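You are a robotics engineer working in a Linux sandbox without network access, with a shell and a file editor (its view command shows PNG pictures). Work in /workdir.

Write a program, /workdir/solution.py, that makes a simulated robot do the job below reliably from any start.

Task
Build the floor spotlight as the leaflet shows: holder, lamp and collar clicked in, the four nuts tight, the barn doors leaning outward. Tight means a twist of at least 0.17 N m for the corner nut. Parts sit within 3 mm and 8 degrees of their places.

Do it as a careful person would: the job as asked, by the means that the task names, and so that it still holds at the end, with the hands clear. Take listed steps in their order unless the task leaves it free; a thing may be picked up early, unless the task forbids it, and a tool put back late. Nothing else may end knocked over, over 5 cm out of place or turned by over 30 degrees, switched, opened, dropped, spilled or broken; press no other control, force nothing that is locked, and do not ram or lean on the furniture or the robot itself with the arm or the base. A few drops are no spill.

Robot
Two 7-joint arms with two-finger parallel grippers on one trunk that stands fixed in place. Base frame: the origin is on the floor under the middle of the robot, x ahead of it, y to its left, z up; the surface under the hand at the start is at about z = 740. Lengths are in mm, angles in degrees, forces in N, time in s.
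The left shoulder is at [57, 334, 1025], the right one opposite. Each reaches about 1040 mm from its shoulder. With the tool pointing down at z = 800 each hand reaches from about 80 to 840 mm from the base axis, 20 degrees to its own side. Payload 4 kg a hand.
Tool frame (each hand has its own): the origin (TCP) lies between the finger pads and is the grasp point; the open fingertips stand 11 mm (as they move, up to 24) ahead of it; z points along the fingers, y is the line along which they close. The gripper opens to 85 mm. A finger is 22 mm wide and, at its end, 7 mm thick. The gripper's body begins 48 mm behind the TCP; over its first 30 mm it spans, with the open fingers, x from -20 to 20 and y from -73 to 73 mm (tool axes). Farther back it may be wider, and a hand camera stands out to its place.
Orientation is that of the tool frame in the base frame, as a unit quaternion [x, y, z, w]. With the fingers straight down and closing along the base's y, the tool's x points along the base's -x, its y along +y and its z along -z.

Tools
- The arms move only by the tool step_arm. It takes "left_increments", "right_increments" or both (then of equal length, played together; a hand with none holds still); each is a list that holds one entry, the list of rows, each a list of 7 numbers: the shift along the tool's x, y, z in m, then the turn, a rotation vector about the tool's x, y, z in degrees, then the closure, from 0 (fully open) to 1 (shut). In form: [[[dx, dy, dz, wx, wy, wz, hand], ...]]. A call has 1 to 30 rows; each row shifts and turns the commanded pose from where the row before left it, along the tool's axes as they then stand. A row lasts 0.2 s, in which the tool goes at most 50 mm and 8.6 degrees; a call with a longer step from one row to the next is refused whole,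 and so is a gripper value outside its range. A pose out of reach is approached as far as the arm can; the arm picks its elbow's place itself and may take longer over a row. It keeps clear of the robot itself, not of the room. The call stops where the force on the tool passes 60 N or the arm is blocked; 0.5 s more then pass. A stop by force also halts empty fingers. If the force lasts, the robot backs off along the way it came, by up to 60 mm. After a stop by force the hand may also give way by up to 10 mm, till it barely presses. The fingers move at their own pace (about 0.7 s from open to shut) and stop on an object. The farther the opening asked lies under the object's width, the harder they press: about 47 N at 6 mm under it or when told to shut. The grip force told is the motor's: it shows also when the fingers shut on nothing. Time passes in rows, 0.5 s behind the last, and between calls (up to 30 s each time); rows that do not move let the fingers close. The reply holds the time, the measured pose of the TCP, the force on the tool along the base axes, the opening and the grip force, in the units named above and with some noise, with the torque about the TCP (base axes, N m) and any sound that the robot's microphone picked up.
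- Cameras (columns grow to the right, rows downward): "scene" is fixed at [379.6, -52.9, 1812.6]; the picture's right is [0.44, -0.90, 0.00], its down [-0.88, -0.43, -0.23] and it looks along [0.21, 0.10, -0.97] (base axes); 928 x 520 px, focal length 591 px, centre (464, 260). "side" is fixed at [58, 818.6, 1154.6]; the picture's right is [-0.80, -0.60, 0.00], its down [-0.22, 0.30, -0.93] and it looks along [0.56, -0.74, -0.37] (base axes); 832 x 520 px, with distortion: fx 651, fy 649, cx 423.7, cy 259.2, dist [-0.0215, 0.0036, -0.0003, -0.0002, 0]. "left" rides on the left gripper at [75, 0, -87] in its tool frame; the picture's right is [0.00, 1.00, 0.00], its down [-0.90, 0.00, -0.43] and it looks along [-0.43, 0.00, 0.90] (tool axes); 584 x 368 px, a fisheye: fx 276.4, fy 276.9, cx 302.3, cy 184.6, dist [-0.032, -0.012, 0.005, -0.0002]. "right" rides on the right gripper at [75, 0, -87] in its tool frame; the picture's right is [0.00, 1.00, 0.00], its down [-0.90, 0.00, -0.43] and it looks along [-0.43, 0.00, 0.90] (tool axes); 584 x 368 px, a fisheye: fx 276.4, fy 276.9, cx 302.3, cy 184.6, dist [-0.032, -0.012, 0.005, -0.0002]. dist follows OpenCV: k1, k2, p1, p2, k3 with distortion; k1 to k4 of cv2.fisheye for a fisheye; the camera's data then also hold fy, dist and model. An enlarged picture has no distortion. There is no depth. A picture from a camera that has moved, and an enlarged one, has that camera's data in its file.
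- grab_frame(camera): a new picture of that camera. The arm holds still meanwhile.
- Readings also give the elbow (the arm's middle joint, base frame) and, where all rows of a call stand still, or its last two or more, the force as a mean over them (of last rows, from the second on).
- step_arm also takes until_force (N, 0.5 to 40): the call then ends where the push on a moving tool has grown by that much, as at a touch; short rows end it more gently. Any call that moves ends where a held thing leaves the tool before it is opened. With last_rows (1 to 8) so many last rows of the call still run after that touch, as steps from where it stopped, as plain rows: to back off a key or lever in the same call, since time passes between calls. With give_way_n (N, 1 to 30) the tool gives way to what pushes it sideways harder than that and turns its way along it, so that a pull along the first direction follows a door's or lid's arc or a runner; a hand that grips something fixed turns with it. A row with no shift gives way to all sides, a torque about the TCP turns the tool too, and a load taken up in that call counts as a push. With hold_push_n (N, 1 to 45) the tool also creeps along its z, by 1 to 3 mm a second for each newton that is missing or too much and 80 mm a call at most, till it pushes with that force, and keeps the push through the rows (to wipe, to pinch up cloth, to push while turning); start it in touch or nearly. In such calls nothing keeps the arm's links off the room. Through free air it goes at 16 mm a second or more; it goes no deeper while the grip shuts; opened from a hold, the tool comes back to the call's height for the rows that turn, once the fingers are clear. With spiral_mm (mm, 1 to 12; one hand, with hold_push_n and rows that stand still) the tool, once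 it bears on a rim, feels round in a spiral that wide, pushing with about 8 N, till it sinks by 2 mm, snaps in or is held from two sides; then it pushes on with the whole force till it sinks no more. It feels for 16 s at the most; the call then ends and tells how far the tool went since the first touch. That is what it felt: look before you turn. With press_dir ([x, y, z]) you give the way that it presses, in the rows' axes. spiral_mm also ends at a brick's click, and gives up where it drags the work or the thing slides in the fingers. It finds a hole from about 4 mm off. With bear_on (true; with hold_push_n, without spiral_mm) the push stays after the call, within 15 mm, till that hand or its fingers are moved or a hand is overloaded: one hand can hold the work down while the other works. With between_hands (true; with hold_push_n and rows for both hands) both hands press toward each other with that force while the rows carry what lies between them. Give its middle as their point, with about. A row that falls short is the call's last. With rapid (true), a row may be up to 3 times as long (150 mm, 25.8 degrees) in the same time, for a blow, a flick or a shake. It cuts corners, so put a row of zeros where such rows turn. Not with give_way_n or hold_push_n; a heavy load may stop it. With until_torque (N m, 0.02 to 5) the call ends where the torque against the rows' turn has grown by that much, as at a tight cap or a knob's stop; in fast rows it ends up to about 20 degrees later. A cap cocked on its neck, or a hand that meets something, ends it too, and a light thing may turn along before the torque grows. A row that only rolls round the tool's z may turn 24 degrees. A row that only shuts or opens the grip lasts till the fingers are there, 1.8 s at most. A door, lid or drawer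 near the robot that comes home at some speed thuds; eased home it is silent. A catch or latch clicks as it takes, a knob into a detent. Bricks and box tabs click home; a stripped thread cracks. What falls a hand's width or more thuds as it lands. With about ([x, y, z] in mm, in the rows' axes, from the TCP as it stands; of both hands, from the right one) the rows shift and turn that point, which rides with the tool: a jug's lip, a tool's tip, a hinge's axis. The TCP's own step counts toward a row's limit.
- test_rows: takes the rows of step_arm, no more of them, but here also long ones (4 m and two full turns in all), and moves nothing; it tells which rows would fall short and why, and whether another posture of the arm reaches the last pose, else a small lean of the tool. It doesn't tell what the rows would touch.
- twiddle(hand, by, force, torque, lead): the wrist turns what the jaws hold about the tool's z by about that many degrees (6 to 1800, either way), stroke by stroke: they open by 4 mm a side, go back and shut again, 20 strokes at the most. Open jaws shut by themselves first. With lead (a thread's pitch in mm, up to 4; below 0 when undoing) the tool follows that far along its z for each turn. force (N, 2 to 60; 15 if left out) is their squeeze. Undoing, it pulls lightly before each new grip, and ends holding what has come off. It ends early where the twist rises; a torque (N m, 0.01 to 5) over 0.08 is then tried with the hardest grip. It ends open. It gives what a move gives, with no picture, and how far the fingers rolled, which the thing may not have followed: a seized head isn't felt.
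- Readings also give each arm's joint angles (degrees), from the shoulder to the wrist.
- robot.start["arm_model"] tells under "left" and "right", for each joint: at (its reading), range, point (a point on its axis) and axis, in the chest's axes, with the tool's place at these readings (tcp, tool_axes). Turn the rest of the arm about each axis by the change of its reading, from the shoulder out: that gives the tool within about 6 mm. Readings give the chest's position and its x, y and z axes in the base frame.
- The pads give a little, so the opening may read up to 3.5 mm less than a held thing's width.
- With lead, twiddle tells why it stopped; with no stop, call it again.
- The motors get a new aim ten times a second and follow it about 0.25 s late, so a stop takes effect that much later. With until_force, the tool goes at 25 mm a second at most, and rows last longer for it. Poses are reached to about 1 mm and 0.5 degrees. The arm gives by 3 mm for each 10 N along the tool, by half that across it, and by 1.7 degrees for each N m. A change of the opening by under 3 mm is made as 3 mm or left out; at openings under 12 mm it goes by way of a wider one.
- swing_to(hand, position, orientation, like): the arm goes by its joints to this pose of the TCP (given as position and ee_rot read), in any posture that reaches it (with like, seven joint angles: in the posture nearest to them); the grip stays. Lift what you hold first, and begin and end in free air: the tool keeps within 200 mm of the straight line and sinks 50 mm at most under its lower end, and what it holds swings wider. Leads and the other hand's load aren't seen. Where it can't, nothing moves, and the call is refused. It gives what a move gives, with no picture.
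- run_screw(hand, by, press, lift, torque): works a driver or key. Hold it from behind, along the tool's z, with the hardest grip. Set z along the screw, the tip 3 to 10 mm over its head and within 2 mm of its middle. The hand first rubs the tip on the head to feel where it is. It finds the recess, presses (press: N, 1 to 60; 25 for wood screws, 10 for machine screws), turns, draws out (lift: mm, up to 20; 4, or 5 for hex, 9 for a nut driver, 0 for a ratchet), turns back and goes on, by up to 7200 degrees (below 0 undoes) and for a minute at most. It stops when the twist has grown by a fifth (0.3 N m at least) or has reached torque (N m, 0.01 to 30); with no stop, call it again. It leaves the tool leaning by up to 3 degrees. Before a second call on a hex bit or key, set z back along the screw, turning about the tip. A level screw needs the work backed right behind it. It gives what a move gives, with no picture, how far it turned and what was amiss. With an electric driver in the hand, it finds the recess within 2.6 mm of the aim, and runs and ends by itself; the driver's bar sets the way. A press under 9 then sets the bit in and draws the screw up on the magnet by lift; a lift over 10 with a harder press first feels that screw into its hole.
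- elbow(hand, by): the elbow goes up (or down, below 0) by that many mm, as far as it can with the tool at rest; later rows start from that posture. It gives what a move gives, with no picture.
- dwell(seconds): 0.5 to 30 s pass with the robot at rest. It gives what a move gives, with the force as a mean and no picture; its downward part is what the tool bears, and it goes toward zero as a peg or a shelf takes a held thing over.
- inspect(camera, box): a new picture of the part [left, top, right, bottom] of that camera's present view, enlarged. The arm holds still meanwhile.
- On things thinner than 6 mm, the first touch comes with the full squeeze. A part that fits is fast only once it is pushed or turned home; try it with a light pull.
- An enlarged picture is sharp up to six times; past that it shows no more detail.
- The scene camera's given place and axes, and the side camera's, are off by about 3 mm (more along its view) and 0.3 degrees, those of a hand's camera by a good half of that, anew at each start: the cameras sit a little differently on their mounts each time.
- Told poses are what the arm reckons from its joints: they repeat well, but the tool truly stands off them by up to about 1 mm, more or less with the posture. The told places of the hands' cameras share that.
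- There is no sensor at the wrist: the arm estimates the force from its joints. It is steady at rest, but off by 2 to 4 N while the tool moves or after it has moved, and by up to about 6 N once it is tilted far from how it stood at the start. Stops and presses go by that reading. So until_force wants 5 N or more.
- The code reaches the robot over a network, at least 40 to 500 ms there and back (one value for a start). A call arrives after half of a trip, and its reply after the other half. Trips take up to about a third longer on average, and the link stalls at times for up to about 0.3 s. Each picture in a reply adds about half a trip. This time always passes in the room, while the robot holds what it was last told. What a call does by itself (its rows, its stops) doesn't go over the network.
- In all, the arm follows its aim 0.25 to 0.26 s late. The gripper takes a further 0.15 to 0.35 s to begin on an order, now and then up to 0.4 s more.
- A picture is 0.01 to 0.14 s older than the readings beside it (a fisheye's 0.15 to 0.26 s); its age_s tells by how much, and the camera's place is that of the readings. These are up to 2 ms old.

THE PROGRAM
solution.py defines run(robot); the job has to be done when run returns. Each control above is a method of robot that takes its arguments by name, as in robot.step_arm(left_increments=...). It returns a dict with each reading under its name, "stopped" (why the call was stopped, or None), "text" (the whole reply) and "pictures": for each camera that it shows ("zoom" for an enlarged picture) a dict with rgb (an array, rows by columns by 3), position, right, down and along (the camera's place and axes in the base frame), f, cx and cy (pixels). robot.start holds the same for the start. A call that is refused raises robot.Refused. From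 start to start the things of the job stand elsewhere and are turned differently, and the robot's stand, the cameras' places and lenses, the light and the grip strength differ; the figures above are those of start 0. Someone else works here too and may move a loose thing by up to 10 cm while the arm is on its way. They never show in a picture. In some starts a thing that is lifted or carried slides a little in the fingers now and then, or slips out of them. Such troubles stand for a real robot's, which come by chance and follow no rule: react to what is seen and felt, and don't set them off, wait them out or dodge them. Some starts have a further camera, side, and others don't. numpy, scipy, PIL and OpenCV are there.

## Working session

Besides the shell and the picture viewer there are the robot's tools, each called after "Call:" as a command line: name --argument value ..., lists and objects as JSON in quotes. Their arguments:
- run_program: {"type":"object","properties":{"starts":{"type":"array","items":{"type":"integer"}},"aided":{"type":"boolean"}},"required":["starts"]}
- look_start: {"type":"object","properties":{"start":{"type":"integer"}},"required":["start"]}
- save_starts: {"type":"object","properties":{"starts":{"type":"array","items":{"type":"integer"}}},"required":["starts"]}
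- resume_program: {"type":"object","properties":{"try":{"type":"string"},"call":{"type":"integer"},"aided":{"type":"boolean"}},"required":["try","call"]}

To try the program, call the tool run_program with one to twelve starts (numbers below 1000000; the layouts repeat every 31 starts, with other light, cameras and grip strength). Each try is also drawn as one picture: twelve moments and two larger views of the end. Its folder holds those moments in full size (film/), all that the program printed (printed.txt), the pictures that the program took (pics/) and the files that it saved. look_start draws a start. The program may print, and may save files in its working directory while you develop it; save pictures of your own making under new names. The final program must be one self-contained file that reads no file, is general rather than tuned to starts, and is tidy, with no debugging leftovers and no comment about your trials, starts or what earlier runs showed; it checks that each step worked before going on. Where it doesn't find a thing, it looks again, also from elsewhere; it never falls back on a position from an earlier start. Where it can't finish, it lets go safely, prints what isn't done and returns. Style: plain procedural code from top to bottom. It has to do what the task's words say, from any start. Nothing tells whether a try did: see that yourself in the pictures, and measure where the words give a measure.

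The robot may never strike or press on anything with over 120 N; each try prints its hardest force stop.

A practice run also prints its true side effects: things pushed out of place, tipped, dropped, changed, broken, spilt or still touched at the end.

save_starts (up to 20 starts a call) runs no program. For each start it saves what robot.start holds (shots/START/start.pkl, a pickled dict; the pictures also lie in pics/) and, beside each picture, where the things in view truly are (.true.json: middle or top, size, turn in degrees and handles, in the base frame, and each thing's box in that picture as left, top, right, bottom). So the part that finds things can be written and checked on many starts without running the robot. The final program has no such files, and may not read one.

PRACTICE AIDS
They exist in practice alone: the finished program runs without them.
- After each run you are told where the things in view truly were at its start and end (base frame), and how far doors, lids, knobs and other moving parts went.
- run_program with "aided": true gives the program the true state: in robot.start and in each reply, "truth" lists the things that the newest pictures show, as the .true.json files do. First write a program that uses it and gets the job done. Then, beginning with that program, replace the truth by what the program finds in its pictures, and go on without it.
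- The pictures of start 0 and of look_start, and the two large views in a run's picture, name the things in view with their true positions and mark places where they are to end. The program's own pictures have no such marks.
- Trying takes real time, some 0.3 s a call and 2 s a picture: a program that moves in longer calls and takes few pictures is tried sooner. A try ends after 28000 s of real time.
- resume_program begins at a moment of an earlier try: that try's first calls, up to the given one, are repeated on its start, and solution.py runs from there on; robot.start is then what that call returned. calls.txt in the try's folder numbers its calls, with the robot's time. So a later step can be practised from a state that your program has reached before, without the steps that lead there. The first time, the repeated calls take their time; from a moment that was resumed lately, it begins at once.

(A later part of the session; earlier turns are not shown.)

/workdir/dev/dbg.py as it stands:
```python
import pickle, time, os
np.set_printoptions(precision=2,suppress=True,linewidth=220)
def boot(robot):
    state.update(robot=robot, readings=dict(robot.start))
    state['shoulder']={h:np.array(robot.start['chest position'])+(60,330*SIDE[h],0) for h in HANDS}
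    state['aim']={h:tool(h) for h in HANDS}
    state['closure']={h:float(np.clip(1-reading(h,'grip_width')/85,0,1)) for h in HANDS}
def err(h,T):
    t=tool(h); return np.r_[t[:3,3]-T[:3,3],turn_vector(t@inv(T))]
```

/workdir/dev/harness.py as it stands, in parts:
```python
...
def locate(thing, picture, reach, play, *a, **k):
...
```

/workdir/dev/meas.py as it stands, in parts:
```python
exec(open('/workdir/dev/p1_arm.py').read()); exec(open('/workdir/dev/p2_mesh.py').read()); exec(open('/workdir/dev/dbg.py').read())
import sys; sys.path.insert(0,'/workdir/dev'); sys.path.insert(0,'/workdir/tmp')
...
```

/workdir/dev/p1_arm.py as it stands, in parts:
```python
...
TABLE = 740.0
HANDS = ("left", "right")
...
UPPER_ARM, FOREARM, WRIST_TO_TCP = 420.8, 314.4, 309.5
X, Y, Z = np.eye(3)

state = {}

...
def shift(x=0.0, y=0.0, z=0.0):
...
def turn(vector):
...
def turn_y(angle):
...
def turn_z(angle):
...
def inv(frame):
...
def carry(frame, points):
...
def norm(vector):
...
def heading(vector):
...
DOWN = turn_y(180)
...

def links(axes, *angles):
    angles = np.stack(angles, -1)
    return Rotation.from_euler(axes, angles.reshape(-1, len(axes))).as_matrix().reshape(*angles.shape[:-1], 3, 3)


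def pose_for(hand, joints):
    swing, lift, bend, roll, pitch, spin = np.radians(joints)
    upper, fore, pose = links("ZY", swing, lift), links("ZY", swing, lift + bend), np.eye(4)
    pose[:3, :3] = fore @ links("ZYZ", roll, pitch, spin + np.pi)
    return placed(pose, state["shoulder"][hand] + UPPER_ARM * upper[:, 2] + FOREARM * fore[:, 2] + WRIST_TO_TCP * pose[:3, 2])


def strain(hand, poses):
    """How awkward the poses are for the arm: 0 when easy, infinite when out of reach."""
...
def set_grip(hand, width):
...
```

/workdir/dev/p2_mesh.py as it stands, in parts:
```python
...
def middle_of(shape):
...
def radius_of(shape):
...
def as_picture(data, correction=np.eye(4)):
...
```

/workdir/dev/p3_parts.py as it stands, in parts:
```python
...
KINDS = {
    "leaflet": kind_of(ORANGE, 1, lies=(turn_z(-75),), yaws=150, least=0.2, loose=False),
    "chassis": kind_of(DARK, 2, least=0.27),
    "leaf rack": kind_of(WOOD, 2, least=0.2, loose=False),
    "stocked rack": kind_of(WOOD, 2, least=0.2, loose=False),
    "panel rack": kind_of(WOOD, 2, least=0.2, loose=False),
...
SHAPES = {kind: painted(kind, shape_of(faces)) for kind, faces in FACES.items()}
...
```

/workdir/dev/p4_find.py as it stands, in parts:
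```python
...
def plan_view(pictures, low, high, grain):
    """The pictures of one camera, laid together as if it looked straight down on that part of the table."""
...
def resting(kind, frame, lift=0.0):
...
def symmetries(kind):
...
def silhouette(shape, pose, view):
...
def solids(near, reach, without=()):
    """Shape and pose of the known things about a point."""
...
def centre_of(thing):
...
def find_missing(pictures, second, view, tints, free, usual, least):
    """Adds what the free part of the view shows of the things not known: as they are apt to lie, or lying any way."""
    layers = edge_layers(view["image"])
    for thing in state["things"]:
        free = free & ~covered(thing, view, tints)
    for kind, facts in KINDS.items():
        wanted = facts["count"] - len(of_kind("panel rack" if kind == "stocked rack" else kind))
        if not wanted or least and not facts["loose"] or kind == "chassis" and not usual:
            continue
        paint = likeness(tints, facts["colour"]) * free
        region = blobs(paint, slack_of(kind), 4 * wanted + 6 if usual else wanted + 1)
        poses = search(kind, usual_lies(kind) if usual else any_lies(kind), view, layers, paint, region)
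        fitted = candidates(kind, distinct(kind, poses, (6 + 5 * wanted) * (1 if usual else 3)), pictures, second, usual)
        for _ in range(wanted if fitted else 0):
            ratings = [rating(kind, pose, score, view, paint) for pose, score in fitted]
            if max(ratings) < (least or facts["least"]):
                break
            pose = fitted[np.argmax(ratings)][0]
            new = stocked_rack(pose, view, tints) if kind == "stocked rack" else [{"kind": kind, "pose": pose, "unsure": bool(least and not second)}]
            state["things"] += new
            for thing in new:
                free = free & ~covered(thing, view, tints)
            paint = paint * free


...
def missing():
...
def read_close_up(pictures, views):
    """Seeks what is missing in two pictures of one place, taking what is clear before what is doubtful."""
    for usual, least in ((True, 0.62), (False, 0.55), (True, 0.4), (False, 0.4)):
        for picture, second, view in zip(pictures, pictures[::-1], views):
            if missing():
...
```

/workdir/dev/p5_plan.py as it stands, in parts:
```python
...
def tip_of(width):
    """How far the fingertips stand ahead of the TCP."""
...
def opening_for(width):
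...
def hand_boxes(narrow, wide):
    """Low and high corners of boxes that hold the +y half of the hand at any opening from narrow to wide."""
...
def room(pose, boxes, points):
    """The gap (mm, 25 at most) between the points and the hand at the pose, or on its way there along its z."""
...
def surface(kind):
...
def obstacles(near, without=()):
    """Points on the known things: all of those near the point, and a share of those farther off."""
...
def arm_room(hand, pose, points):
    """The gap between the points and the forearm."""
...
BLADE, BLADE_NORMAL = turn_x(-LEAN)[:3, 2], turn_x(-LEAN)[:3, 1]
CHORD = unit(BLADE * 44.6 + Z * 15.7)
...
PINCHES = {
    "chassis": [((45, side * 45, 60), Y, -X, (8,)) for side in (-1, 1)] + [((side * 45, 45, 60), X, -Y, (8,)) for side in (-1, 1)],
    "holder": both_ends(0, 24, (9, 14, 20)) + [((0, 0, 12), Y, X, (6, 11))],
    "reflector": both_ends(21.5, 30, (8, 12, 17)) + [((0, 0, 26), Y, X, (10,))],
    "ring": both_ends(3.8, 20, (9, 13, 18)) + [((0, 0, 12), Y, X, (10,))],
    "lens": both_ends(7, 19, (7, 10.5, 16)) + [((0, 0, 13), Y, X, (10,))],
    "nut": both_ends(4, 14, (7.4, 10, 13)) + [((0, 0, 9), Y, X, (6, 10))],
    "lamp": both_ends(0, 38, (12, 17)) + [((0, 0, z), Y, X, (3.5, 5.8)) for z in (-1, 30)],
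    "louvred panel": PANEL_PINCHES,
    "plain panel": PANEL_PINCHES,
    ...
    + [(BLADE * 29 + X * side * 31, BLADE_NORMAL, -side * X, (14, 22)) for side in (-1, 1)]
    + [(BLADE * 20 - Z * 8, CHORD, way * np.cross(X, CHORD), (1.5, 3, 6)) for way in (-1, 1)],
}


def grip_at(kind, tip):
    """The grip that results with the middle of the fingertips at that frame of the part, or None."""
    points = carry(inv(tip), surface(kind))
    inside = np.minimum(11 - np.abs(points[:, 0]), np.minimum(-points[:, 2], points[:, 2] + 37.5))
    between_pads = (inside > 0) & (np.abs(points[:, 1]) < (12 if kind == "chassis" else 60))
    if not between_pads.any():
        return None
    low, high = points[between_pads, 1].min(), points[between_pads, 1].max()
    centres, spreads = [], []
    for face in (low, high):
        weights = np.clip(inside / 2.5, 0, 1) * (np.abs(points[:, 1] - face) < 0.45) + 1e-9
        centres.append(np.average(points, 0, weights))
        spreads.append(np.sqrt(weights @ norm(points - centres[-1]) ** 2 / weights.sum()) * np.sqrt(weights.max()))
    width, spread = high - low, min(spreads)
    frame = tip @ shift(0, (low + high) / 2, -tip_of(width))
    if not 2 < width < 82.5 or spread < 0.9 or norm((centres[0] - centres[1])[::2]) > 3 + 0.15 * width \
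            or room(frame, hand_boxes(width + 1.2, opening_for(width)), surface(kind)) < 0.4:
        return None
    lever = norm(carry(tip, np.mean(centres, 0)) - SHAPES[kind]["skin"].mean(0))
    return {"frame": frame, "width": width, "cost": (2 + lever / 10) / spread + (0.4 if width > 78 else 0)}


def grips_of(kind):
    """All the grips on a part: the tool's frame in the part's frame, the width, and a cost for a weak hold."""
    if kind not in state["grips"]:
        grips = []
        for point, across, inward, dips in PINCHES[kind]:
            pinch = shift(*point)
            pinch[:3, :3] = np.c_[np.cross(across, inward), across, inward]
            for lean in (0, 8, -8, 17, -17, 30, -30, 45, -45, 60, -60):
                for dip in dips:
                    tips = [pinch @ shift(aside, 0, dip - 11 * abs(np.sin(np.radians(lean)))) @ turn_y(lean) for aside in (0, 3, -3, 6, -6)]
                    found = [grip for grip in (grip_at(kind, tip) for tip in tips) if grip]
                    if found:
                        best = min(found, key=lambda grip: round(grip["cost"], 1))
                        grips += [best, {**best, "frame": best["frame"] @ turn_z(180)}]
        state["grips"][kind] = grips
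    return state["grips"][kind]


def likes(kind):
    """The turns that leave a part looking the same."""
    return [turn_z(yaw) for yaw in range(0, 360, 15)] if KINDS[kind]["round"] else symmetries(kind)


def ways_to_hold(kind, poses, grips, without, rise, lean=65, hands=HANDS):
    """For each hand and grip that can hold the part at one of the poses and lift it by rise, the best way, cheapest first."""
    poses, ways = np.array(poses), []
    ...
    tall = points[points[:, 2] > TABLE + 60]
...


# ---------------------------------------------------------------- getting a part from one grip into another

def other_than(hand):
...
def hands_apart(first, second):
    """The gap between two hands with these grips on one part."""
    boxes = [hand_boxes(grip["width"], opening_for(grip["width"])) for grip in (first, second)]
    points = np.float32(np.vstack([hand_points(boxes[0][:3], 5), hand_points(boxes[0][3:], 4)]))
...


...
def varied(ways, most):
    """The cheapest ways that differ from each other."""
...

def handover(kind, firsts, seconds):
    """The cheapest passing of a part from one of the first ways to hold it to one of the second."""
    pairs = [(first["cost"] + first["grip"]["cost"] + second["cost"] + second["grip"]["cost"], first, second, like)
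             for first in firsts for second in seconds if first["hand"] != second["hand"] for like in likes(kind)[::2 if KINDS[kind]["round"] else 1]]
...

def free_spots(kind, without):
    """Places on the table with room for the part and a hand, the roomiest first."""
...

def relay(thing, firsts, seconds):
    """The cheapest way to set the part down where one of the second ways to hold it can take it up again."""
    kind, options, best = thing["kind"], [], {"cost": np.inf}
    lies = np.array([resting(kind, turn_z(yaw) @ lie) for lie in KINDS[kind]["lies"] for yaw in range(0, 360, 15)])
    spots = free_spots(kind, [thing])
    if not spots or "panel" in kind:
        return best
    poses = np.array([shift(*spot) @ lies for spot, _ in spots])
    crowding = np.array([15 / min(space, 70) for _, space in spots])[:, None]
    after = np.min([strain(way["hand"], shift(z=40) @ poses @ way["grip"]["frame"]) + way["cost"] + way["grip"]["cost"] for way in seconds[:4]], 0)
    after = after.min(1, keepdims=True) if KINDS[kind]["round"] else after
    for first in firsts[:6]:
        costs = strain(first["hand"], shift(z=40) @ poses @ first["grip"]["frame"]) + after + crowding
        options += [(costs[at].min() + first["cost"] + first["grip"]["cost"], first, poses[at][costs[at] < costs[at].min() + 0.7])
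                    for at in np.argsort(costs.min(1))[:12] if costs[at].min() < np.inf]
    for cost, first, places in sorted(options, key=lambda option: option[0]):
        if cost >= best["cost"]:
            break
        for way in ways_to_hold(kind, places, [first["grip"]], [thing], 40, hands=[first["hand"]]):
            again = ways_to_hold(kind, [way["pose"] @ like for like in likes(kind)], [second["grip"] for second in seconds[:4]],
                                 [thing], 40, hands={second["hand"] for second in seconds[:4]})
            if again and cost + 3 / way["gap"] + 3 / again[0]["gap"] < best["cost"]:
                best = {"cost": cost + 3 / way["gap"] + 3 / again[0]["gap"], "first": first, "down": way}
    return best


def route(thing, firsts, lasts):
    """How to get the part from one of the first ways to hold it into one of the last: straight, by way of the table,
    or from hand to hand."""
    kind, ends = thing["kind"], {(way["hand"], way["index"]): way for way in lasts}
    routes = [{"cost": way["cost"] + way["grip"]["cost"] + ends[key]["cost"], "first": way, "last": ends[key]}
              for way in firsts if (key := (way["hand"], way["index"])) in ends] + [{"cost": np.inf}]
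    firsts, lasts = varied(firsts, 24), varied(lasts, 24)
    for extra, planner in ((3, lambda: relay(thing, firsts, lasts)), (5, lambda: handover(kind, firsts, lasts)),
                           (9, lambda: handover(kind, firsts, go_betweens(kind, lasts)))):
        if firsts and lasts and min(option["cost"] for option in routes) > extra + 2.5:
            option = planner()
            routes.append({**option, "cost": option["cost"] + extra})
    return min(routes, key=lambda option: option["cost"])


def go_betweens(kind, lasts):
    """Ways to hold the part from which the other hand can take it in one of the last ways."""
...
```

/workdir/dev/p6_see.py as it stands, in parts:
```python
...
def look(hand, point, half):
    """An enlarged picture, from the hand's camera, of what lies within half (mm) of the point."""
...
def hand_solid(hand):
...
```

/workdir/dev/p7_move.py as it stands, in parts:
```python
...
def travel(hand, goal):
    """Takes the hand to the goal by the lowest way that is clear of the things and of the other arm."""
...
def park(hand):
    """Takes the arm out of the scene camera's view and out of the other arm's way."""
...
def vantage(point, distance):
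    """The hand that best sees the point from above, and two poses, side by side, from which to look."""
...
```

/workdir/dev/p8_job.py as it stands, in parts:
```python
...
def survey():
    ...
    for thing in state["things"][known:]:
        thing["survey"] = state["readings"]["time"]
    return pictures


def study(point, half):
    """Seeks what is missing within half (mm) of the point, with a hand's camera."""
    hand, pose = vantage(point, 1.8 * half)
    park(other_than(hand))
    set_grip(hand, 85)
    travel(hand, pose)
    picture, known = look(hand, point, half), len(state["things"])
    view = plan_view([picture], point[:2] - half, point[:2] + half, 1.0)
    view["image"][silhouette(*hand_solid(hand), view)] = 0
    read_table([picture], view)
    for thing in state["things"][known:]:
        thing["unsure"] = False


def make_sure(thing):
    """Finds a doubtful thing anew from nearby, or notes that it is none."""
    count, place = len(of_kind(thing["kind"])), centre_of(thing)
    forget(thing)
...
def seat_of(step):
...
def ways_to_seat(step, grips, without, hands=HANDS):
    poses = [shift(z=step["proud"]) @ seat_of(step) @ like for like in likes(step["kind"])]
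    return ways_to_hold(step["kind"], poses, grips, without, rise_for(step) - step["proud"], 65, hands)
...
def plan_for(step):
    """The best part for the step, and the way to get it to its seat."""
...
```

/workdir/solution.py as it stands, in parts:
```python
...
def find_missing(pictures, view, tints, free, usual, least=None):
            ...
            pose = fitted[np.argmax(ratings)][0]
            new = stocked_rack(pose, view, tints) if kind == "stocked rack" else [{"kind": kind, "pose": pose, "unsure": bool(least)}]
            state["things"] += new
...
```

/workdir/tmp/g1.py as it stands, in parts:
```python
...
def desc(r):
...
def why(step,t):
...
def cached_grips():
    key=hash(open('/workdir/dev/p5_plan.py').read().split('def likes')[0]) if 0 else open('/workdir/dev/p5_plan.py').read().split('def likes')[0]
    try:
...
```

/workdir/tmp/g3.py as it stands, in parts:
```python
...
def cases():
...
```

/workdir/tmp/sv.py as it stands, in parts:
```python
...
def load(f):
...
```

```bash
cd /workdir
python3 - <<'E'
s=open('dev/p4_find.py').read()
s=s.replace("((True, 0.62), (False, 0.55), (True, 0.4), (False, 0.4))","((True, 0.62), (False, 0.53), (True, 0.4))")
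s=s.replace('"unsure": bool(least and not second)}','"unsure": bool(least)}')
open('dev/p4_find.py','w').write(s)

s=open('dev/p1_arm.py').read()
old=s[s.index('def links'):s.index('def pose_for')]
s=s.replace(old,'''def links(axes, *angles):
    """The rotation of a chain of joints about the named axes."""
    rotation = np.eye(3)
    for axis, angle in zip(axes, angles):
        cross, angle = CROSS[axis], np.asarray(angle)[..., None, None]
        rotation = rotation @ (np.eye(3) + np.sin(angle) * cross + (1 - np.cos(angle)) * (cross @ cross))
    return rotation


''').replace('''X, Y, Z = np.eye(3)
''','''X, Y, Z = np.eye(3)
CROSS = {"Y": np.cross(np.eye(3), Y), "Z": np.cross(np.eye(3), Z)}
''')
open('dev/p1_arm.py','w').write(s)

s=open('dev/p5_plan.py').read()
old=s[s.index('    "chassis": [((45'):s.index('    "holder": both_ends')]
s=s.replace(old,'')
s=s.replace('''    + [(BLADE * 20 - Z * 8, CHORD, way * np.cross(X, CHORD), (1.5, 3, 6)) for way in (-1, 1)],''','''    + [(BLADE * 20 - Z * 8, CHORD, way * np.cross(X, CHORD), (1.5, 3, 6)) for way in (-1, 1)]
    + [(BLADE * 43.5, X, inward, (3, 6, 12)) for inward in (-BLADE, BLADE_NORMAL, -BLADE_NORMAL)],''')
old=s[s.index('def grip_at'):s.index('def likes')]
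new='''def grip_at(kind, tip):
    """The grip that results with the middle of the fingertips at that frame of the part, or None."""
    points = carry(inv(tip), surface(kind))
    inside = np.minimum(11 - np.abs(points[:, 0]), np.minimum(-points[:, 2], points[:, 2] + 37.5))
    points, inside = points[inside > 0], inside[inside > 0]
    if not len(points):
        return None
    low, high = points[:, 1].min(), points[:, 1].max()
    centres, spreads = [], []
    for face in (low, high):
        weights = np.clip(inside / 2.5, 0, 1) * (np.abs(points[:, 1] - face) < 0.45)
        centres.append(np.average(points, 0, weights))
        spreads.append(np.sqrt((weights @ norm(points - centres[-1]) ** 2 / weights.sum() + 0.5) * weights.max()))
        if weights.max() < 0.36:
            return None
    width = high - low
    frame = tip @ shift(0, (low + high) / 2, -tip_of(width))
    if not 2 < width < 82.5 or norm((centres[0] - centres[1])[::2]) > 3 + 0.15 * width \\
            or room(frame, hand_boxes(width + 1.2, opening_for(width)), surface(kind)) < 0.4:
        return None
    lever = norm(carry(tip, np.mean(centres, 0)) - SHAPES[kind]["skin"].mean(0))
    return {"frame": frame, "width": width, "cost": (2 + lever / 10) / min(spreads) + (0.4 if width > 78 else 0)}


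def pinch_tips(kind):
    """Groups of like frames for the fingertips: at the part's pinches, and close above the table that a flat part lies on."""
    for point, across, inward, dips in PINCHES[kind]:
        pinch = shift(*point)
        pinch[:3, :3] = np.c_[np.cross(across, inward), across, inward]
        for lean in (0, 8, -8, 17, -17, 30, -30, 45, -45, 60, -60):
            for dip in dips:
                yield [pinch @ shift(aside, 0, dip - 11 * abs(np.sin(np.radians(lean)))) @ turn_y(lean) for aside in (0, 3, -3, 6, -6)]
    for lie in KINDS[kind]["lies"] if kind in ("leaf", "lamp") else ():
        for yaw in range(0, 180, 10):
            for lean in (0, 20, -20, 35, -35, 48, -48, 58, -58):
                floor = inv(resting(kind, lie)) @ turn_z(yaw) @ shift(z=TABLE + 0.5 + 11 * abs(np.sin(np.radians(lean))))
                yield [floor @ shift(aside) @ DOWN @ turn_y(lean) for aside in range(-54, 55, 2)]


def grips_of(kind):
    """All the grips on a part: the tool's frame in the part's frame, the width, and a cost for a weak hold."""
    if kind not in state["grips"]:
        groups = [[grip for grip in (grip_at(kind, tip) for tip in tips) if grip] for tips in pinch_tips(kind)]
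        grips = [min(group, key=lambda grip: round(grip["cost"], 1)) for group in groups if group]
        state["grips"][kind] = grips + [{**grip, "frame": grip["frame"] @ turn_z(180)} for grip in grips]
    return state["grips"][kind]


'''
s=s.replace(old,new)
old=s[s.index('def ways_to_hold'):s.index('# ---------------------------------------------------------------- getting a part from one grip')]
new='''def boxes_for(grip):
    return hand_boxes(grip["width"], opening_for(grip["width"]))


def over_table(tools, grip):
    """How far the hand stays above the table at each of the poses."""
    boxes, up = boxes_for(grip), tools[..., 2, None, :3] * (1, 0, 1) - np.abs(tools[..., 2, None, :3]) * Y
    return np.minimum(boxes[:, 0] * up, boxes[:, 1] * up).sum(-1).min(-1) + tools[..., 2, 3] - TABLE


def efforts(hand, tools, grip, rise):
    """What it costs the arm to grip at each of the poses and to lift by rise; infinite where it cannot."""
    leans, costs = np.degrees(np.arccos(np.clip(-tools[..., 2, 2], -1, 1))), np.full(tools.shape[:-2], np.inf)
    reach = norm(tools[..., :3, 3] - WRIST_TO_TCP * tools[..., :3, 2] - state["shoulder"][hand])
    fits = (leans < 95) & (reach < UPPER_ARM + FOREARM) & (over_table(tools, grip) > -0.3)
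    if fits.any():
        poses = np.array([tools[fits], tools[fits] @ shift(z=-30), shift(z=rise) @ tools[fits]])
        costs[fits] = strain(hand, poses).max(0) + (leans[fits] / 50) ** 2
    return costs


def ways_to_hold(kind, poses, grips, without, rise, hands=HANDS):
    """For each hand and grip that can hold the part at one of the poses and lift it by rise, the best way, cheapest first."""
    poses, ways = np.array(poses), []
    points = obstacles(carry(poses[0], middle_of(SHAPES[kind])), without)
    tall = points[points[:, 2] > TABLE + 60]
    for index, grip in enumerate(grips):
        tools, gaps = poses @ grip["frame"], {}
        for hand in hands:
            costs, best = efforts(hand, tools, grip, rise), {"cost": np.inf}
            for at in np.argsort(costs):
                if costs[at] >= best["cost"] - 0.2:
                    break
                if at not in gaps:
                    gaps[at] = room(tools[at], boxes_for(grip), points)
                    if gaps[at] > 0.8 and tools[at, 2, 2] > -0.998:
                        gaps[at] = min(gaps[at], room(shift(z=18) @ tools[at], boxes_for(grip), points))
                if gaps[at] > 0.8 and costs[at] + 3 / gaps[at] < best["cost"] and arm_room(hand, tools[at], tall) > 0:
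                    best = {"cost": costs[at] + 3 / gaps[at], "hand": hand, "grip": grip, "index": index, "pose": poses[at], "gap": gaps[at]}
            ways += [best] if best["cost"] < np.inf else []
    return sorted(ways, key=price)


def price(way):
    return way["cost"] + way["grip"]["cost"]


'''
s=s.replace(old,new)
s=s.replace('''[hand_boxes(grip["width"], opening_for(grip["width"])) for grip in (first, second)]''','''boxes_for(first), boxes_for(second)''')
s=s.replace('''(first["cost"] + first["grip"]["cost"] + second["cost"] + second["grip"]["cost"], first''','''(price(first) + price(second), first''')
old=s[s.index('def relay'):s.index('def go_betweens')]
new='''def relay(thing, firsts, seconds):
    """The cheapest way to set the part down where one of the second ways to hold it can take it up again."""
    kind, options, best = thing["kind"], [], {"cost": np.inf}
    lies = np.array([resting(kind, turn_z(yaw) @ lie @ spin) for lie in KINDS[kind]["lies"] for yaw in range(0, 360, 15)
                     for spin in ([turn_z(-heading(thing["pose"][2]) + 90)] if kind == "lamp" else [np.eye(4)])])
    spots = free_spots(kind, [thing])[:240:3]
    if not spots or not seconds or "panel" in kind:
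        return best
    poses = np.array([shift(*spot) @ lies for spot, _ in spots])
    crowding = np.array([15 / min(space, 70) for _, space in spots])[:, None]
    after = np.min([efforts(way["hand"], poses @ way["grip"]["frame"], way["grip"], 40) + price(way) for way in seconds], 0)
    after = after.min(1, keepdims=True) if KINDS[kind]["round"] else after
    for first in firsts[:6]:
        costs = efforts(first["hand"], poses @ first["grip"]["frame"], first["grip"], 40) + after + crowding
        options += [(costs[at].min() + price(first), first, poses[at][costs[at] < costs[at].min() + 0.7])
                    for at in np.argsort(costs.min(1))[:8] if costs[at].min() < np.inf]
    for cost, first, places in sorted(options, key=lambda option: option[0]):
        if cost + 0.5 >= best["cost"]:
            break
        for way in ways_to_hold(kind, places, [first["grip"]], [thing], 40, [first["hand"]]):
            gaps = [again["gap"] for second in seconds for again in
                    ways_to_hold(kind, [way["pose"] @ like for like in likes(kind)], [second["grip"]], [thing], 40, [second["hand"]])]
            if gaps and cost + 3 / way["gap"] + 3 / gaps[0] < best["cost"]:
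                best = {"cost": cost + 3 / way["gap"] + 3 / gaps[0], "first": first, "down": way}
    return best


def route(thing, firsts, lasts):
    """How to get the part from one of the first ways to hold it into one of the last: straight, by way of the table,
    from hand to hand, or by two such changes."""
    kind, ends = thing["kind"], {(way["hand"], way["index"]): way for way in lasts}
    routes = [{"cost": price(way) + price(ends[key]), "first": way, "last": ends[key]}
              for way in firsts if (key := (way["hand"], way["index"])) in ends] + [{"cost": np.inf}]
    firsts, seconds = varied(firsts, 24), varied(lasts, 24)
    for extra, planner in ((3, relay), (5, handover), (8, relay), (10, handover)):
        if firsts and lasts and min(option["cost"] for option in routes) > extra + 3:
            seconds = go_betweens(thing, seconds) if extra == 8 else seconds
            option = planner(thing, firsts, seconds)
            routes.append({**option, "cost": option["cost"] + extra})
    return min(routes, key=lambda option: option["cost"])


'''
s=s.replace(old,new)
s=s.replace('''def handover(kind, firsts, seconds):
    """The cheapest passing of a part from one of the first ways to hold it to one of the second."""
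''','''def handover(thing, firsts, seconds):
    """The cheapest passing of a part from one of the first ways to hold it to one of the second."""
    kind = thing["kind"]
''')
old=s[s.index('def go_betweens'):]
s=s.replace(old,'''def go_betweens(thing, lasts):
    """Ways to hold the part from which the other hand can take it in one of the last ways."""
    ways = [{"hand": hand, "grip": grip, "cost": 0} for grip in sorted(grips_of(thing["kind"]), key=lambda grip: grip["cost"])
            for hand in {other_than(way["hand"]) for way in lasts}]
    onward = [(way, handover(thing, [way], lasts[:6])["cost"]) for way in varied(ways, 60)]
    return sorted([{**way, "cost": cost - way["grip"]["cost"]} for way, cost in onward if cost < np.inf], key=price)
''')
open('dev/p5_plan.py','w').write(s)
E
grep -n "ways_to_hold" dev/p8_job.py
```

```text
240:        for way in ways_to_hold(kind, poses, [hold["grip"]], [thing], 40, 90, [hold["hand"]]):
257:    return ways_to_hold(step["kind"], poses, grips, without, rise_for(step) - step["proud"], 65, hands)
275:    if not ways_to_hold(step["kind"], [shift(z=step["proud"]) @ seat], [hold["grip"]], [thing], 0, 70, [hand]):
318:    ways = ways_to_hold(step["kind"], [part["pose"] @ like for like in likes(step["kind"])], grips, [part], 20)
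419:            firsts = ways_to_hold(kind, [thing["pose"] @ like for like in likes(kind)], grips_of(kind), [thing], lift_for(thing))
```

```bash
cd /workdir && python3 - <<'E'
s=open('dev/p5_plan.py').read()
old=s[s.index('    lies = np.array([resting(kind, turn_z(yaw) @ lie @ spin)'):s.index('    for cost, first, places in sorted(options')]
new='''    lies = np.array([[resting(kind, turn_z(yaw) @ lie) @ like for like in likes(kind)]
                     for lie in KINDS[kind]["lies"] for yaw in np.arange(0, KINDS[kind]["yaws"] or 1, 30)])
    spots = free_spots(kind, [thing])[:240:3]
    if not spots or not seconds or "panel" in kind:
        return best
    poses = np.array([shift(*spot) @ lies for spot, _ in spots])
    after = np.min([efforts(way["hand"], poses @ way["grip"]["frame"], way["grip"], 40) + price(way) for way in seconds], 0)
    after = after.min(2, keepdims=True) + np.array([15 / min(space, 70) for _, space in spots])[:, None, None]
    for first in firsts[:6]:
        costs = efforts(first["hand"], poses @ first["grip"]["frame"], first["grip"], 40) + after
        options += [(costs[at].min() + price(first), first, poses[at][costs[at] < costs[at].min() + 0.7])
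                    for at in np.argsort(costs.min((1, 2)))[:8] if costs[at].min() < np.inf]
'''
s=s.replace(old,new)
s=s.replace('''            gaps = [again["gap"] for second in seconds for again in
                    ways_to_hold(kind, [way["pose"] @ like for like in likes(kind)], [second["grip"]], [thing], 40, [second["hand"]])]
            if gaps and cost + 3 / way["gap"] + 3 / gaps[0] < best["cost"]:
                best = {"cost": cost + 3 / way["gap"] + 3 / gaps[0], "first": first, "down": way}
''','''            gap = next((again["gap"] for second in seconds for again in
                        ways_to_hold(kind, way["pose"] @ likes(kind), [second["grip"]], [thing], 40, [second["hand"]])), 0)
            if gap and cost + 3 / way["gap"] + 3 / gap < best["cost"]:
                best = {"cost": cost + 3 / way["gap"] + 3 / gap, "first": first, "down": way}
''')
s=s.replace('''    return [turn_z(yaw) for yaw in range(0, 360, 15)] if KINDS[kind]["round"] else symmetries(kind)''','''    return np.array([turn_z(yaw) for yaw in range(0, 360, 15)] if KINDS[kind]["round"] else symmetries(kind))''')
open('dev/p5_plan.py','w').write(s)
s=open('dev/p8_job.py').read()
s=s.replace('[thing], 40, 90, [hold["hand"]])','[thing], 40, [hold["hand"]])').replace('step["proud"], 65, hands)','step["proud"], hands)').replace('[thing], 0, 70, [hand])','[thing], 0, [hand])')
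s=s.replace('[part["pose"] @ like for like in likes(step["kind"])]','part["pose"] @ likes(step["kind"])').replace('[thing["pose"] @ like for like in likes(kind)]','thing["pose"] @ likes(kind)')
s=s.replace('[shift(z=step["proud"]) @ seat_of(step) @ like for like in likes(step["kind"])]','shift(z=step["proud"]) @ seat_of(step) @ likes(step["kind"])')
old=s[s.index('def study'):s.index('def make_sure')]
s=s.replace(old,'''def study(point, half):
    """Seeks what is missing within half (mm) of the point, with a hand's camera and from two sides."""
    hand, poses = vantage(point, 1.8 * half)
    park(other_than(hand))
    set_grip(hand, 85)
    pictures, views, known = [], [], len(state["things"])
    for pose in poses:
        travel(hand, pose)
        pictures.append(look(hand, point, half))
        views.append(plan_view(pictures[-1:], point[:2] - half, point[:2] + half, 1.0))
        views[-1]["image"][silhouette(*hand_solid(hand), views[-1])] = 0
    read_close_up(pictures, views)
    for thing in state["things"][known:]:
        thing["unsure"] = norm((centre_of(thing) - point)[:2]) > half - radius_of(SHAPES[thing["kind"]]) > 30


''')
s=s.replace('''        thing["survey"] = state["readings"]["time"]
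''','''        thing.update(survey=state["readings"]["time"], unsure=thing.get("unsure") or thing["kind"] in ("leaf", "lamp"))
''')
open('dev/p8_job.py','w').write(s)
E
export OMP_NUM_THREADS=1 OPENBLAS_NUM_THREADS=1; time python3 tmp/g1.py 0; cat > tmp/g4.py <<'E'
import sys
exec(open('/workdir/tmp/g3.py').read())
for i,w,t,step in cases():
    if argv and str(i) not in argv: continue
    t0=time.time(); r,th=plan_for(step)
    print(i,step['kind'],centre_of(t).round(),w,'->',desc(r)+' gc%.1f'%r['first']['grip']['cost'] if th else why(step,t),'%.0fs'%(time.time()-t0),flush=True)
E
python3 tmp/g4.py
```

```text
{'holder': 176, 'reflector': 154, 'ring': 154, 'lens': 154, 'nut': 176, 'lamp': 376, 'louvred panel': 186, 'plain panel': 186, 'mount': 22, 'collar': 148, 'filter': 176, 'leaf': 1262} 4.304276704788208
0 lamp:lH0/w13/g16/c8 ring:lR30/w56/g7/c6 leaf:lH8/w30/g25/c8 leaf:lH8/w30/g14/c8 leaf:rH8/w30/g6/c9 leaf:lH8/w30/g16/c8 23
1 leaf [849. 240. 744.] NOPICK -> lH20/w68/g25/c12 gc4.6 1s
3 lamp [390. 654. 747.] NOPICK -> lR0/w20/g4/c11 gc2.4 2s
3 leaf [282. 562. 744.] NOPICK -> lH0/w59/g4/c15 gc0.4 2s
4 leaf [548. 489. 744.] NONE -> lH0/w59/g2/c16 gc0.4 2s
5 leaf [711. 371. 742.] NOPICK -> lH0/w61/g4/c10 gc2.2 1s
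7 lamp [825. -43. 747.] NOPICK -> lD58/w16/g15/c7 gc2.2 2s
8 lamp [579. 392. 747.] NOPICK -> NOPICK 1s
9 leaf [464. 479. 742.] NOPICK -> lH0/w63/g4/c18 gc3.7 1s
10 leaf [665. 336. 745.] NOPICK -> lH20/w68/g4/c12 gc4.1 1s
10 leaf [755. 583. 744.] NONE -> lH20/w68/g25/c12 gc4.1 1s
11 leaf [763. 295. 745.] NONE -> lH0/w62/g25/c12 gc4.3 1s
13 leaf [740. 636. 744.] NONE -> lH20/w59/g25/c16 gc1.9 2s
16 leaf [298. 453. 744.] NOPICK -> rH48/w61/g2/c17 gc3.0 2s
18 leaf [807. -16. 744.] NOPICK -> rH20/w30/g5/c11 gc1.1 1s
19 lamp [943. 170. 747.] NOPICK -> lR35/w44/g25/c10 gc1.3 2s
19 leaf [832. 196. 744.] NOPICK -> lH20/w31/g3/c12 gc2.8 1s
20 leaf [607. 174. 742.] NOPICK -> lH0/w61/g3/c10 gc2.2 1s
22 leaf [816.  37. 744.] NOPICK -> rH35/w31/g1/c14 gc3.7 1s
23 lamp [720. 175. 747.] NONE -> lR5/w43/g8/c9 gc1.1 2s
23 leaf [542. 243. 758.] NOPICK -> lH21/w61/g14/c11 gc2.2 1s
24 leaf [952. 253. 744.] NOPICK -> lH35/w59/g25/c18 gc2.8 1s
24 leaf [669. 291. 745.] NOPICK -> lH20/w68/g9/c12 gc4.6 1s
25 leaf [812. -65. 744.] NONE -> rH20/w30/g25/c11 gc1.1 1s
26 leaf [809. 535. 744.] NONE -> lH20/w59/g25/c15 gc1.9 1s
28 lamp [672. 153. 747.] NOPICK -> lR2/w43/g12/c9 gc1.1 3s
real	0m28.334s
user	0m28.172s
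sys	0m0.144s
```

```bash
cd /workdir && python3 - <<'E'
s=open('dev/p5_plan.py').read()
s=s.replace('''[((0, 0, z), Y, X, (3.5, 5.8)) for z in (-1, 30)],''','''[((0, 0, z), Y, X, (3.5, 5.8)) for z in (-1, 30)]
    + [((0, y, 21.5), Z, X, (4.5,)) for y in (-6, -3, 0, 3, 6)],''')
s=s.replace('''def likes(kind):''','''def vary_grips(kind):
    """Adds grips that lie a little off the known ones, for a part in a tight place."""
    grips = grips_of(kind)
    chance = np.random.default_rng(len(grips))
    tips = [grip["frame"] @ shift(*chance.normal((0, 0, tip_of(grip["width"])), (4, 0, 2))) @ turn(chance.normal(0, (4, 8, 6)))
            for grip in chance.choice(grips, 1500)]
    grips += [{**grip, "cost": grip["cost"] + 2} for grip in (grip_at(kind, tip) for tip in tips) if grip]


def likes(kind):''')
open('dev/p5_plan.py','w').write(s)
E
cat > tmp/st3.py <<'E'
import glob,sys
for f in sorted(glob.glob('/workdir/dev/p[1-9]_*.py'))+['/workdir/dev/dbg.py']: exec(open(f).read())
for d in sorted(glob.glob('runs/024_start*')):
    out,things,table=pickle.load(open(d+'/study.pkl','rb')); state.update(table=table,refuted=[],things=things); print(d,missing())
    for kind,point,half,pics,truth in out:
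        state['things']=[t for t in state['things'] if not (t['kind']==kind and half==100 and norm(centre_of(t)[:2]-point[:2])<5 or d[14:]=='8' and t['kind']=='lamp')]
        pictures=[as_picture(p[0],p[1]) for p in pics]; views=[plan_view([picture],point[:2]-half,point[:2]+half,1.0) for picture in pictures]
        read_close_up(pictures,views)
        blockers_of=lambda thing: solids(centre_of(thing), radius_of(SHAPES[thing["kind"]]) + 40, [thing])
        for t in state['things']:
            if 'survey' in t and norm(centre_of(t)-point)<half+radius_of(SHAPES[t['kind']])/2 and t['kind'] not in ('leaflet','leaf'):
                pose,score=locate(t,pictures[0],14,(2,2,1,.3,.3,3))
                if score>.45: print('   ',t['kind'],'%.2f'%score,(pose-t['pose'])[:3,3]); t['pose']=pose; del t['survey']
    print('  ',missing())
    for t in state['things']: t.pop('seat',None)
    pickle.dump((None,state['things'],None,table),open('tmp/s%s.pkl'%d[14:],'wb'))
E
export OMP_NUM_THREADS=1 OPENBLAS_NUM_THREADS=1; mkdir -p tmp/old_s; cp tmp/s[0-9]*.pkl tmp/old_s/; python3 tmp/st3.py; python3 tmp/g1.py; (python3 tmp/g1.py $(seq 0 15) > tmp/a.txt & python3 tmp/g1.py $(seq 16 30) > tmp/b.txt; wait); cat tmp/a.txt tmp/b.txt
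```

```text
runs/024_start10 []
    panel rack 0.63 [ 0.68 -1.12 -0.51]
    plain panel 0.80 [ 0.82 -1.39 -0.35]
    louvred panel 0.90 [-4.17 -3.21  0.01]
    block 0.70 [ 1.95 -1.47 -0.87]
   []
runs/024_start16 ['leaf']
    leaf rack 0.49 [-2.03  6.94 -0.68]
    panel rack 0.64 [-1.15  6.5  -0.69]
    plain panel 0.78 [0.67 3.29 0.04]
    plain panel 0.83 [-0.85  6.19 -0.2 ]
    louvred panel 0.53 [ 6.63 -3.15  0.12]
    holder 0.80 [-1.39  6.71 -0.  ]
    louvred panel 0.52 [-0.4   2.16 -0.13]
   []
runs/024_start17 ['leaf']
    leaf rack 0.64 [-3.25  3.42  0.48]
    panel rack 0.56 [-2.99  3.72 -1.31]
    louvred panel 0.57 [-2.88  3.33 -0.11]
    plain panel 0.67 [-2.2   1.74 -0.32]
    plain panel 0.85 [-2.93  3.33 -0.53]
    louvred panel 0.72 [-2.94  3.26 -0.36]
    reflector 0.65 [-3.8   4.88  0.22]
    block 0.89 [-3.5   5.46 -0.25]
   []
runs/024_start20 []
    leaf rack 0.58 [-3.96  6.42 -1.51]
    panel rack 0.50 [-4.67  5.08  0.31]
    plain panel 0.78 [-3.73  5.4   0.1 ]
    plain panel 0.92 [-4.46  4.43 -0.33]
    louvred panel 0.79 [-4.45  4.69 -0.38]
    block 0.80 [-3.34  4.92 -0.16]
    lamp 0.64 [-7.41  5.05 -0.03]
   []
runs/024_start23 []
    panel rack 0.74 [-1.45 -9.03 -0.45]
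    plain panel 0.84 [ -1.92 -11.02  -0.17]
    louvred panel 0.79 [ -3.21 -14.72   0.1 ]
    louvred panel 0.68 [-1.63 -9.28 -0.19]
   []
runs/024_start27 []
    leaf rack 0.62 [ 5.56 -1.02 -1.66]
   []
runs/024_start3 []
    leaf rack 0.51 [ 3.48  7.02 -1.65]
    panel rack 0.61 [ 3.52  6.73 -0.66]
    plain panel 0.87 [ 3.85  6.55 -0.14]
    plain panel 0.85 [ 3.67  5.9  -0.55]
    louvred panel 0.57 [ 6.22  8.08 -0.07]
    louvred panel 0.81 [ 8.1  -2.08 -0.07]
    ring 0.86 [ 3.93  8.05 -0.29]
   []
runs/024_start5 []
    leaf rack 0.52 [-10.17  -1.62   0.87]
    panel rack 0.54 [-5.47 -2.44 -0.85]
    plain panel 0.76 [-5.43 -2.42 -0.04]
    louvred panel 0.52 [-5.5  -2.42 -0.44]
    nut 0.90 [-5.9  -1.05 -0.26]
    lamp 0.67 [-3.66 -2.69 -0.25]
    reflector 0.70 [-4.58 -2.54 -0.69]
   []
runs/024_start8 ['lamp']
    leaf rack 0.51 [ 2.65  2.46 -1.51]
   []
runs/024_start9 []
    leaf rack 0.51 [ 2.99  9.27 -0.68]
    panel rack 0.57 [ 3.33  8.51 -0.09]
    ring 0.71 [ 3.31  9.8  -0.13]
    louvred panel 0.83 [ 3.01  8.73 -0.05]
   []
{'holder': 176, 'reflector': 154, 'ring': 154, 'lens': 154, 'nut': 176, 'lamp': 478, 'louvred panel': 186, 'plain panel': 186, 'mount': 22, 'collar': 148, 'filter': 176, 'leaf': 1262} 4.134810447692871
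0 lamp:lH0/w13/g16/c8 ring:lR30/w56/g7/c6 leaf:lH8/w30/g25/c8 leaf:lH8/w30/g14/c8 leaf:rH8/w30/g6/c9 leaf:lH8/w30/g16/c8 23
1 lamp:rD60/w15/g2/c8 ring:lR30/w56/g22/c6 leaf:lH8/w30/g25/c8 leaf:lH0/w30/g16/c8 leaf:lH20/w30/g18/c10 leaf:lH20/w68/g25/c12 27
2 lamp:lH17/w13/g25/c8 leaf:lH8/w30/g10/c8 leaf:lH0/w30/g4/c8 leaf:lH0/w59/g14/c9 leaf:lH20/w30/g3/c11 25
3 lamp:lR4/w19/g3/c13 leaf:lH0/w59/g25/c14 leaf:lH0/w59/g22/c14 leaf:lH8/w30/g13/c8 leaf:lH20/w30/g2/c10 30
4 lamp:lH8/w13/g8/c9 leaf:lH8/w30/g25/c8 leaf:lH0/w30/g25/c8 leaf:rH8/w30/g4/c9 leaf:lH0/w59/g2/c16 26
5 hold:lR30/w24/g25/c6 lamp:lH8/w13/g25/c8 ring:lR60/w56/g25/c8 leaf:rH8/w30/g25/c10 leaf:lH0/w30/g25/c9 leaf:lH1/w61/g7/c10 leaf:lH35/w59/g3/c11 24
6 lamp:lR0/w15/g25/c8 leaf:lH8/w30/g23/c8 leaf:lH20/w30/g4/c9 leaf:lH20/w30/g7/c10 leaf:lH20/w30/g25/c12 26
7 lamp:lD58/w16/g15/c7 leaf:lH8/w30/g25/c8 leaf:lH8/w30/g23/c9 leaf:lH0/w30/g25/c8 leaf:lH18/w30/g25/c8 24
8 lamp:lR25/w43/g3/c11 leaf:lH8/w30/g17/c8 leaf:rH0/w59/g25/c9 leaf:lH8/w30/g10/c9 leaf:lH8/w30/g25/c8 21
9 lamp:lR8/w15/g8/c9 leaf:lH8/w30/g25/c8 leaf:lH20/w30/g15/c9 leaf:lD25/w68/g2/c11 leaf:lD44/w68/g2/c13 28
10 lamp:lR15/w43/g20/c9 leaf:lH8/w30/g25/c8 leaf:rH0/w30/g21/c9 leaf:lH20/w30/g25/c10 leaf:lH20/w68/g5/c12 26
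11 lamp:lH0/w13/g13/c8 leaf:lH8/w30/g25/c8 leaf:lH0/w30/g22/c9 leaf:lH8/w30/g25/c8 leaf:lH0/w62/g25/c12 26
12 lamp:rR0/w15/g18/c9 filt:rR8/w58/g25/c5 leaf:lH8/w30/g25/c8 leaf:lH0/w30/g21/c9 leaf:rH4/w30/g24/c9 leaf:lH25/w61/g7/c10 22
13 lamp:lR0/w15/g15/c9 leaf:lH8/w30/g25/c8 leaf:lH8/w30/g25/c8 leaf:lH0/w30/g24/c10 leaf:lH20/w59/g25/c16 23
14 lamp:lR7/w43/g11/c10 leaf:lH8/w30/g22/c8 leaf:lH8/w30/g4/c8 leaf:lH10/w30/g5/c9 leaf:lH20/w30/g25/c11 27
15 lamp:lR35/w40/g3/c12 leaf:lH8/w30/g24/c8 leaf:lH0/w30/g23/c8 leaf:rH8/w30/g25/c9 leaf:lH0/w30/g25/c8 28
16 lamp:lR17/w15/g6/c9 ring:rH37/w56/g25/c9 leaf:lH0/w59/g25/c14 leaf:lH0/w59/g14/c14 leaf:lH2/w30/g25/c8 leaf:lH35/w64/g2/c20 26
17 lamp:lR0/w43/g11/c9 leaf:rH7/w30/g15/c9 leaf:lH8/w30/g25/c8 leaf:lH20/w30/g25/c10 23
18 hold:lR30/w24/g16/c6 lamp:lH17/w13/g11/c8 ring:lR45/w56/g25/c7 leaf:lH8/w30/g25/c8 leaf:lH8/w30/g25/c8 leaf:lH0/w30/g9/c9 leaf:rH20/w30/g2/c12 27
19 hold:lR30/w24/g8/c6 lamp:lR35/w44/g25/c10 leaf:lH8/w30/g25/c8 leaf:lH8/w30/g21/c8 leaf:rH0/w59/g10/c11 leaf:lH20/w31/g3/c12 26
20 lamp:rD58/w16/g14/c8 leaf:lH8/w30/g25/c8 leaf:lH8/w30/g14/c8 leaf:rH11/w30/g8/c9 leaf:lH8/w61/g3/c10 22
21 hold:lR30/w24/g25/c6 lamp:lH17/w13/g25/c8 leaf:lH8/w30/g25/c8 leaf:rH0/w59/g25/c10 leaf:rH8/w30/g5/c9 leaf:lH17/w59/g5/c16 24
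22 lamp:rH8/w13/g25/c8 leaf:lH8/w30/g25/c8 leaf:lH17/w30/g5/c10 leaf:lH20/w59/g14/c12 leaf:rH25/w62/g4/c13 31
23 refl:lD17/w56/g23/c6 lamp:lR5/w43/g8/c9 leaf:lH0/w30/g25/c8 leaf:rH8/w30/g25/c8 leaf:lH35/w30/g25/c9 leaf:lH21/w61/g14/c11 24
24 lamp:lD60/w15/g10/c6 leaf:lH48/w30/g2/c10 leaf:lH20/w30/g25/c10 leaf:lH0/w62/g6/c13 leaf:lH35/w59/g25/c18 26
25 lamp:lR20/w44/g17/c11 leaf:lH8/w30/g25/c8 leaf:lH16/w30/g24/c8 leaf:lH48/w30/g6/c10 leaf:rH20/w30/g25/c11 28
26 lamp:lH8/w13/g25/c8 leaf:lH8/w30/g25/c8 leaf:rH13/w30/g10/c8 leaf:lH7/w30/g14/c9 leaf:lH20/w59/g25/c15 24
27 lamp:lH17/w13/g18/c9 leaf:lH8/w30/g25/c8 leaf:lH8/w30/g25/c8 leaf:rH35/w62/g3/c13 leaf:lH12/w59/g13/c11 24
28 lamp:lR2/w43/g12/c9 leaf:lH8/w30/g25/c8 leaf:lH8/w30/g25/c8 leaf:lH8/w30/g25/c9 leaf:lH8/w30/g23/c8 23
29 lamp:rD60/w15/g6/c6 leaf:lH8/w30/g19/c8 leaf:lH8/w30/g25/c9 leaf:lH8/w30/g9/c8 leaf:lH35/w30/g25/c9 22
30 lamp:lD58/w16/g25/c7 leaf:rH0/w30/g12/c8 leaf:lH0/w30/g25/c8 leaf:lH0/w30/g5/c9 leaf:lH0/w59/g25/c11 24
```

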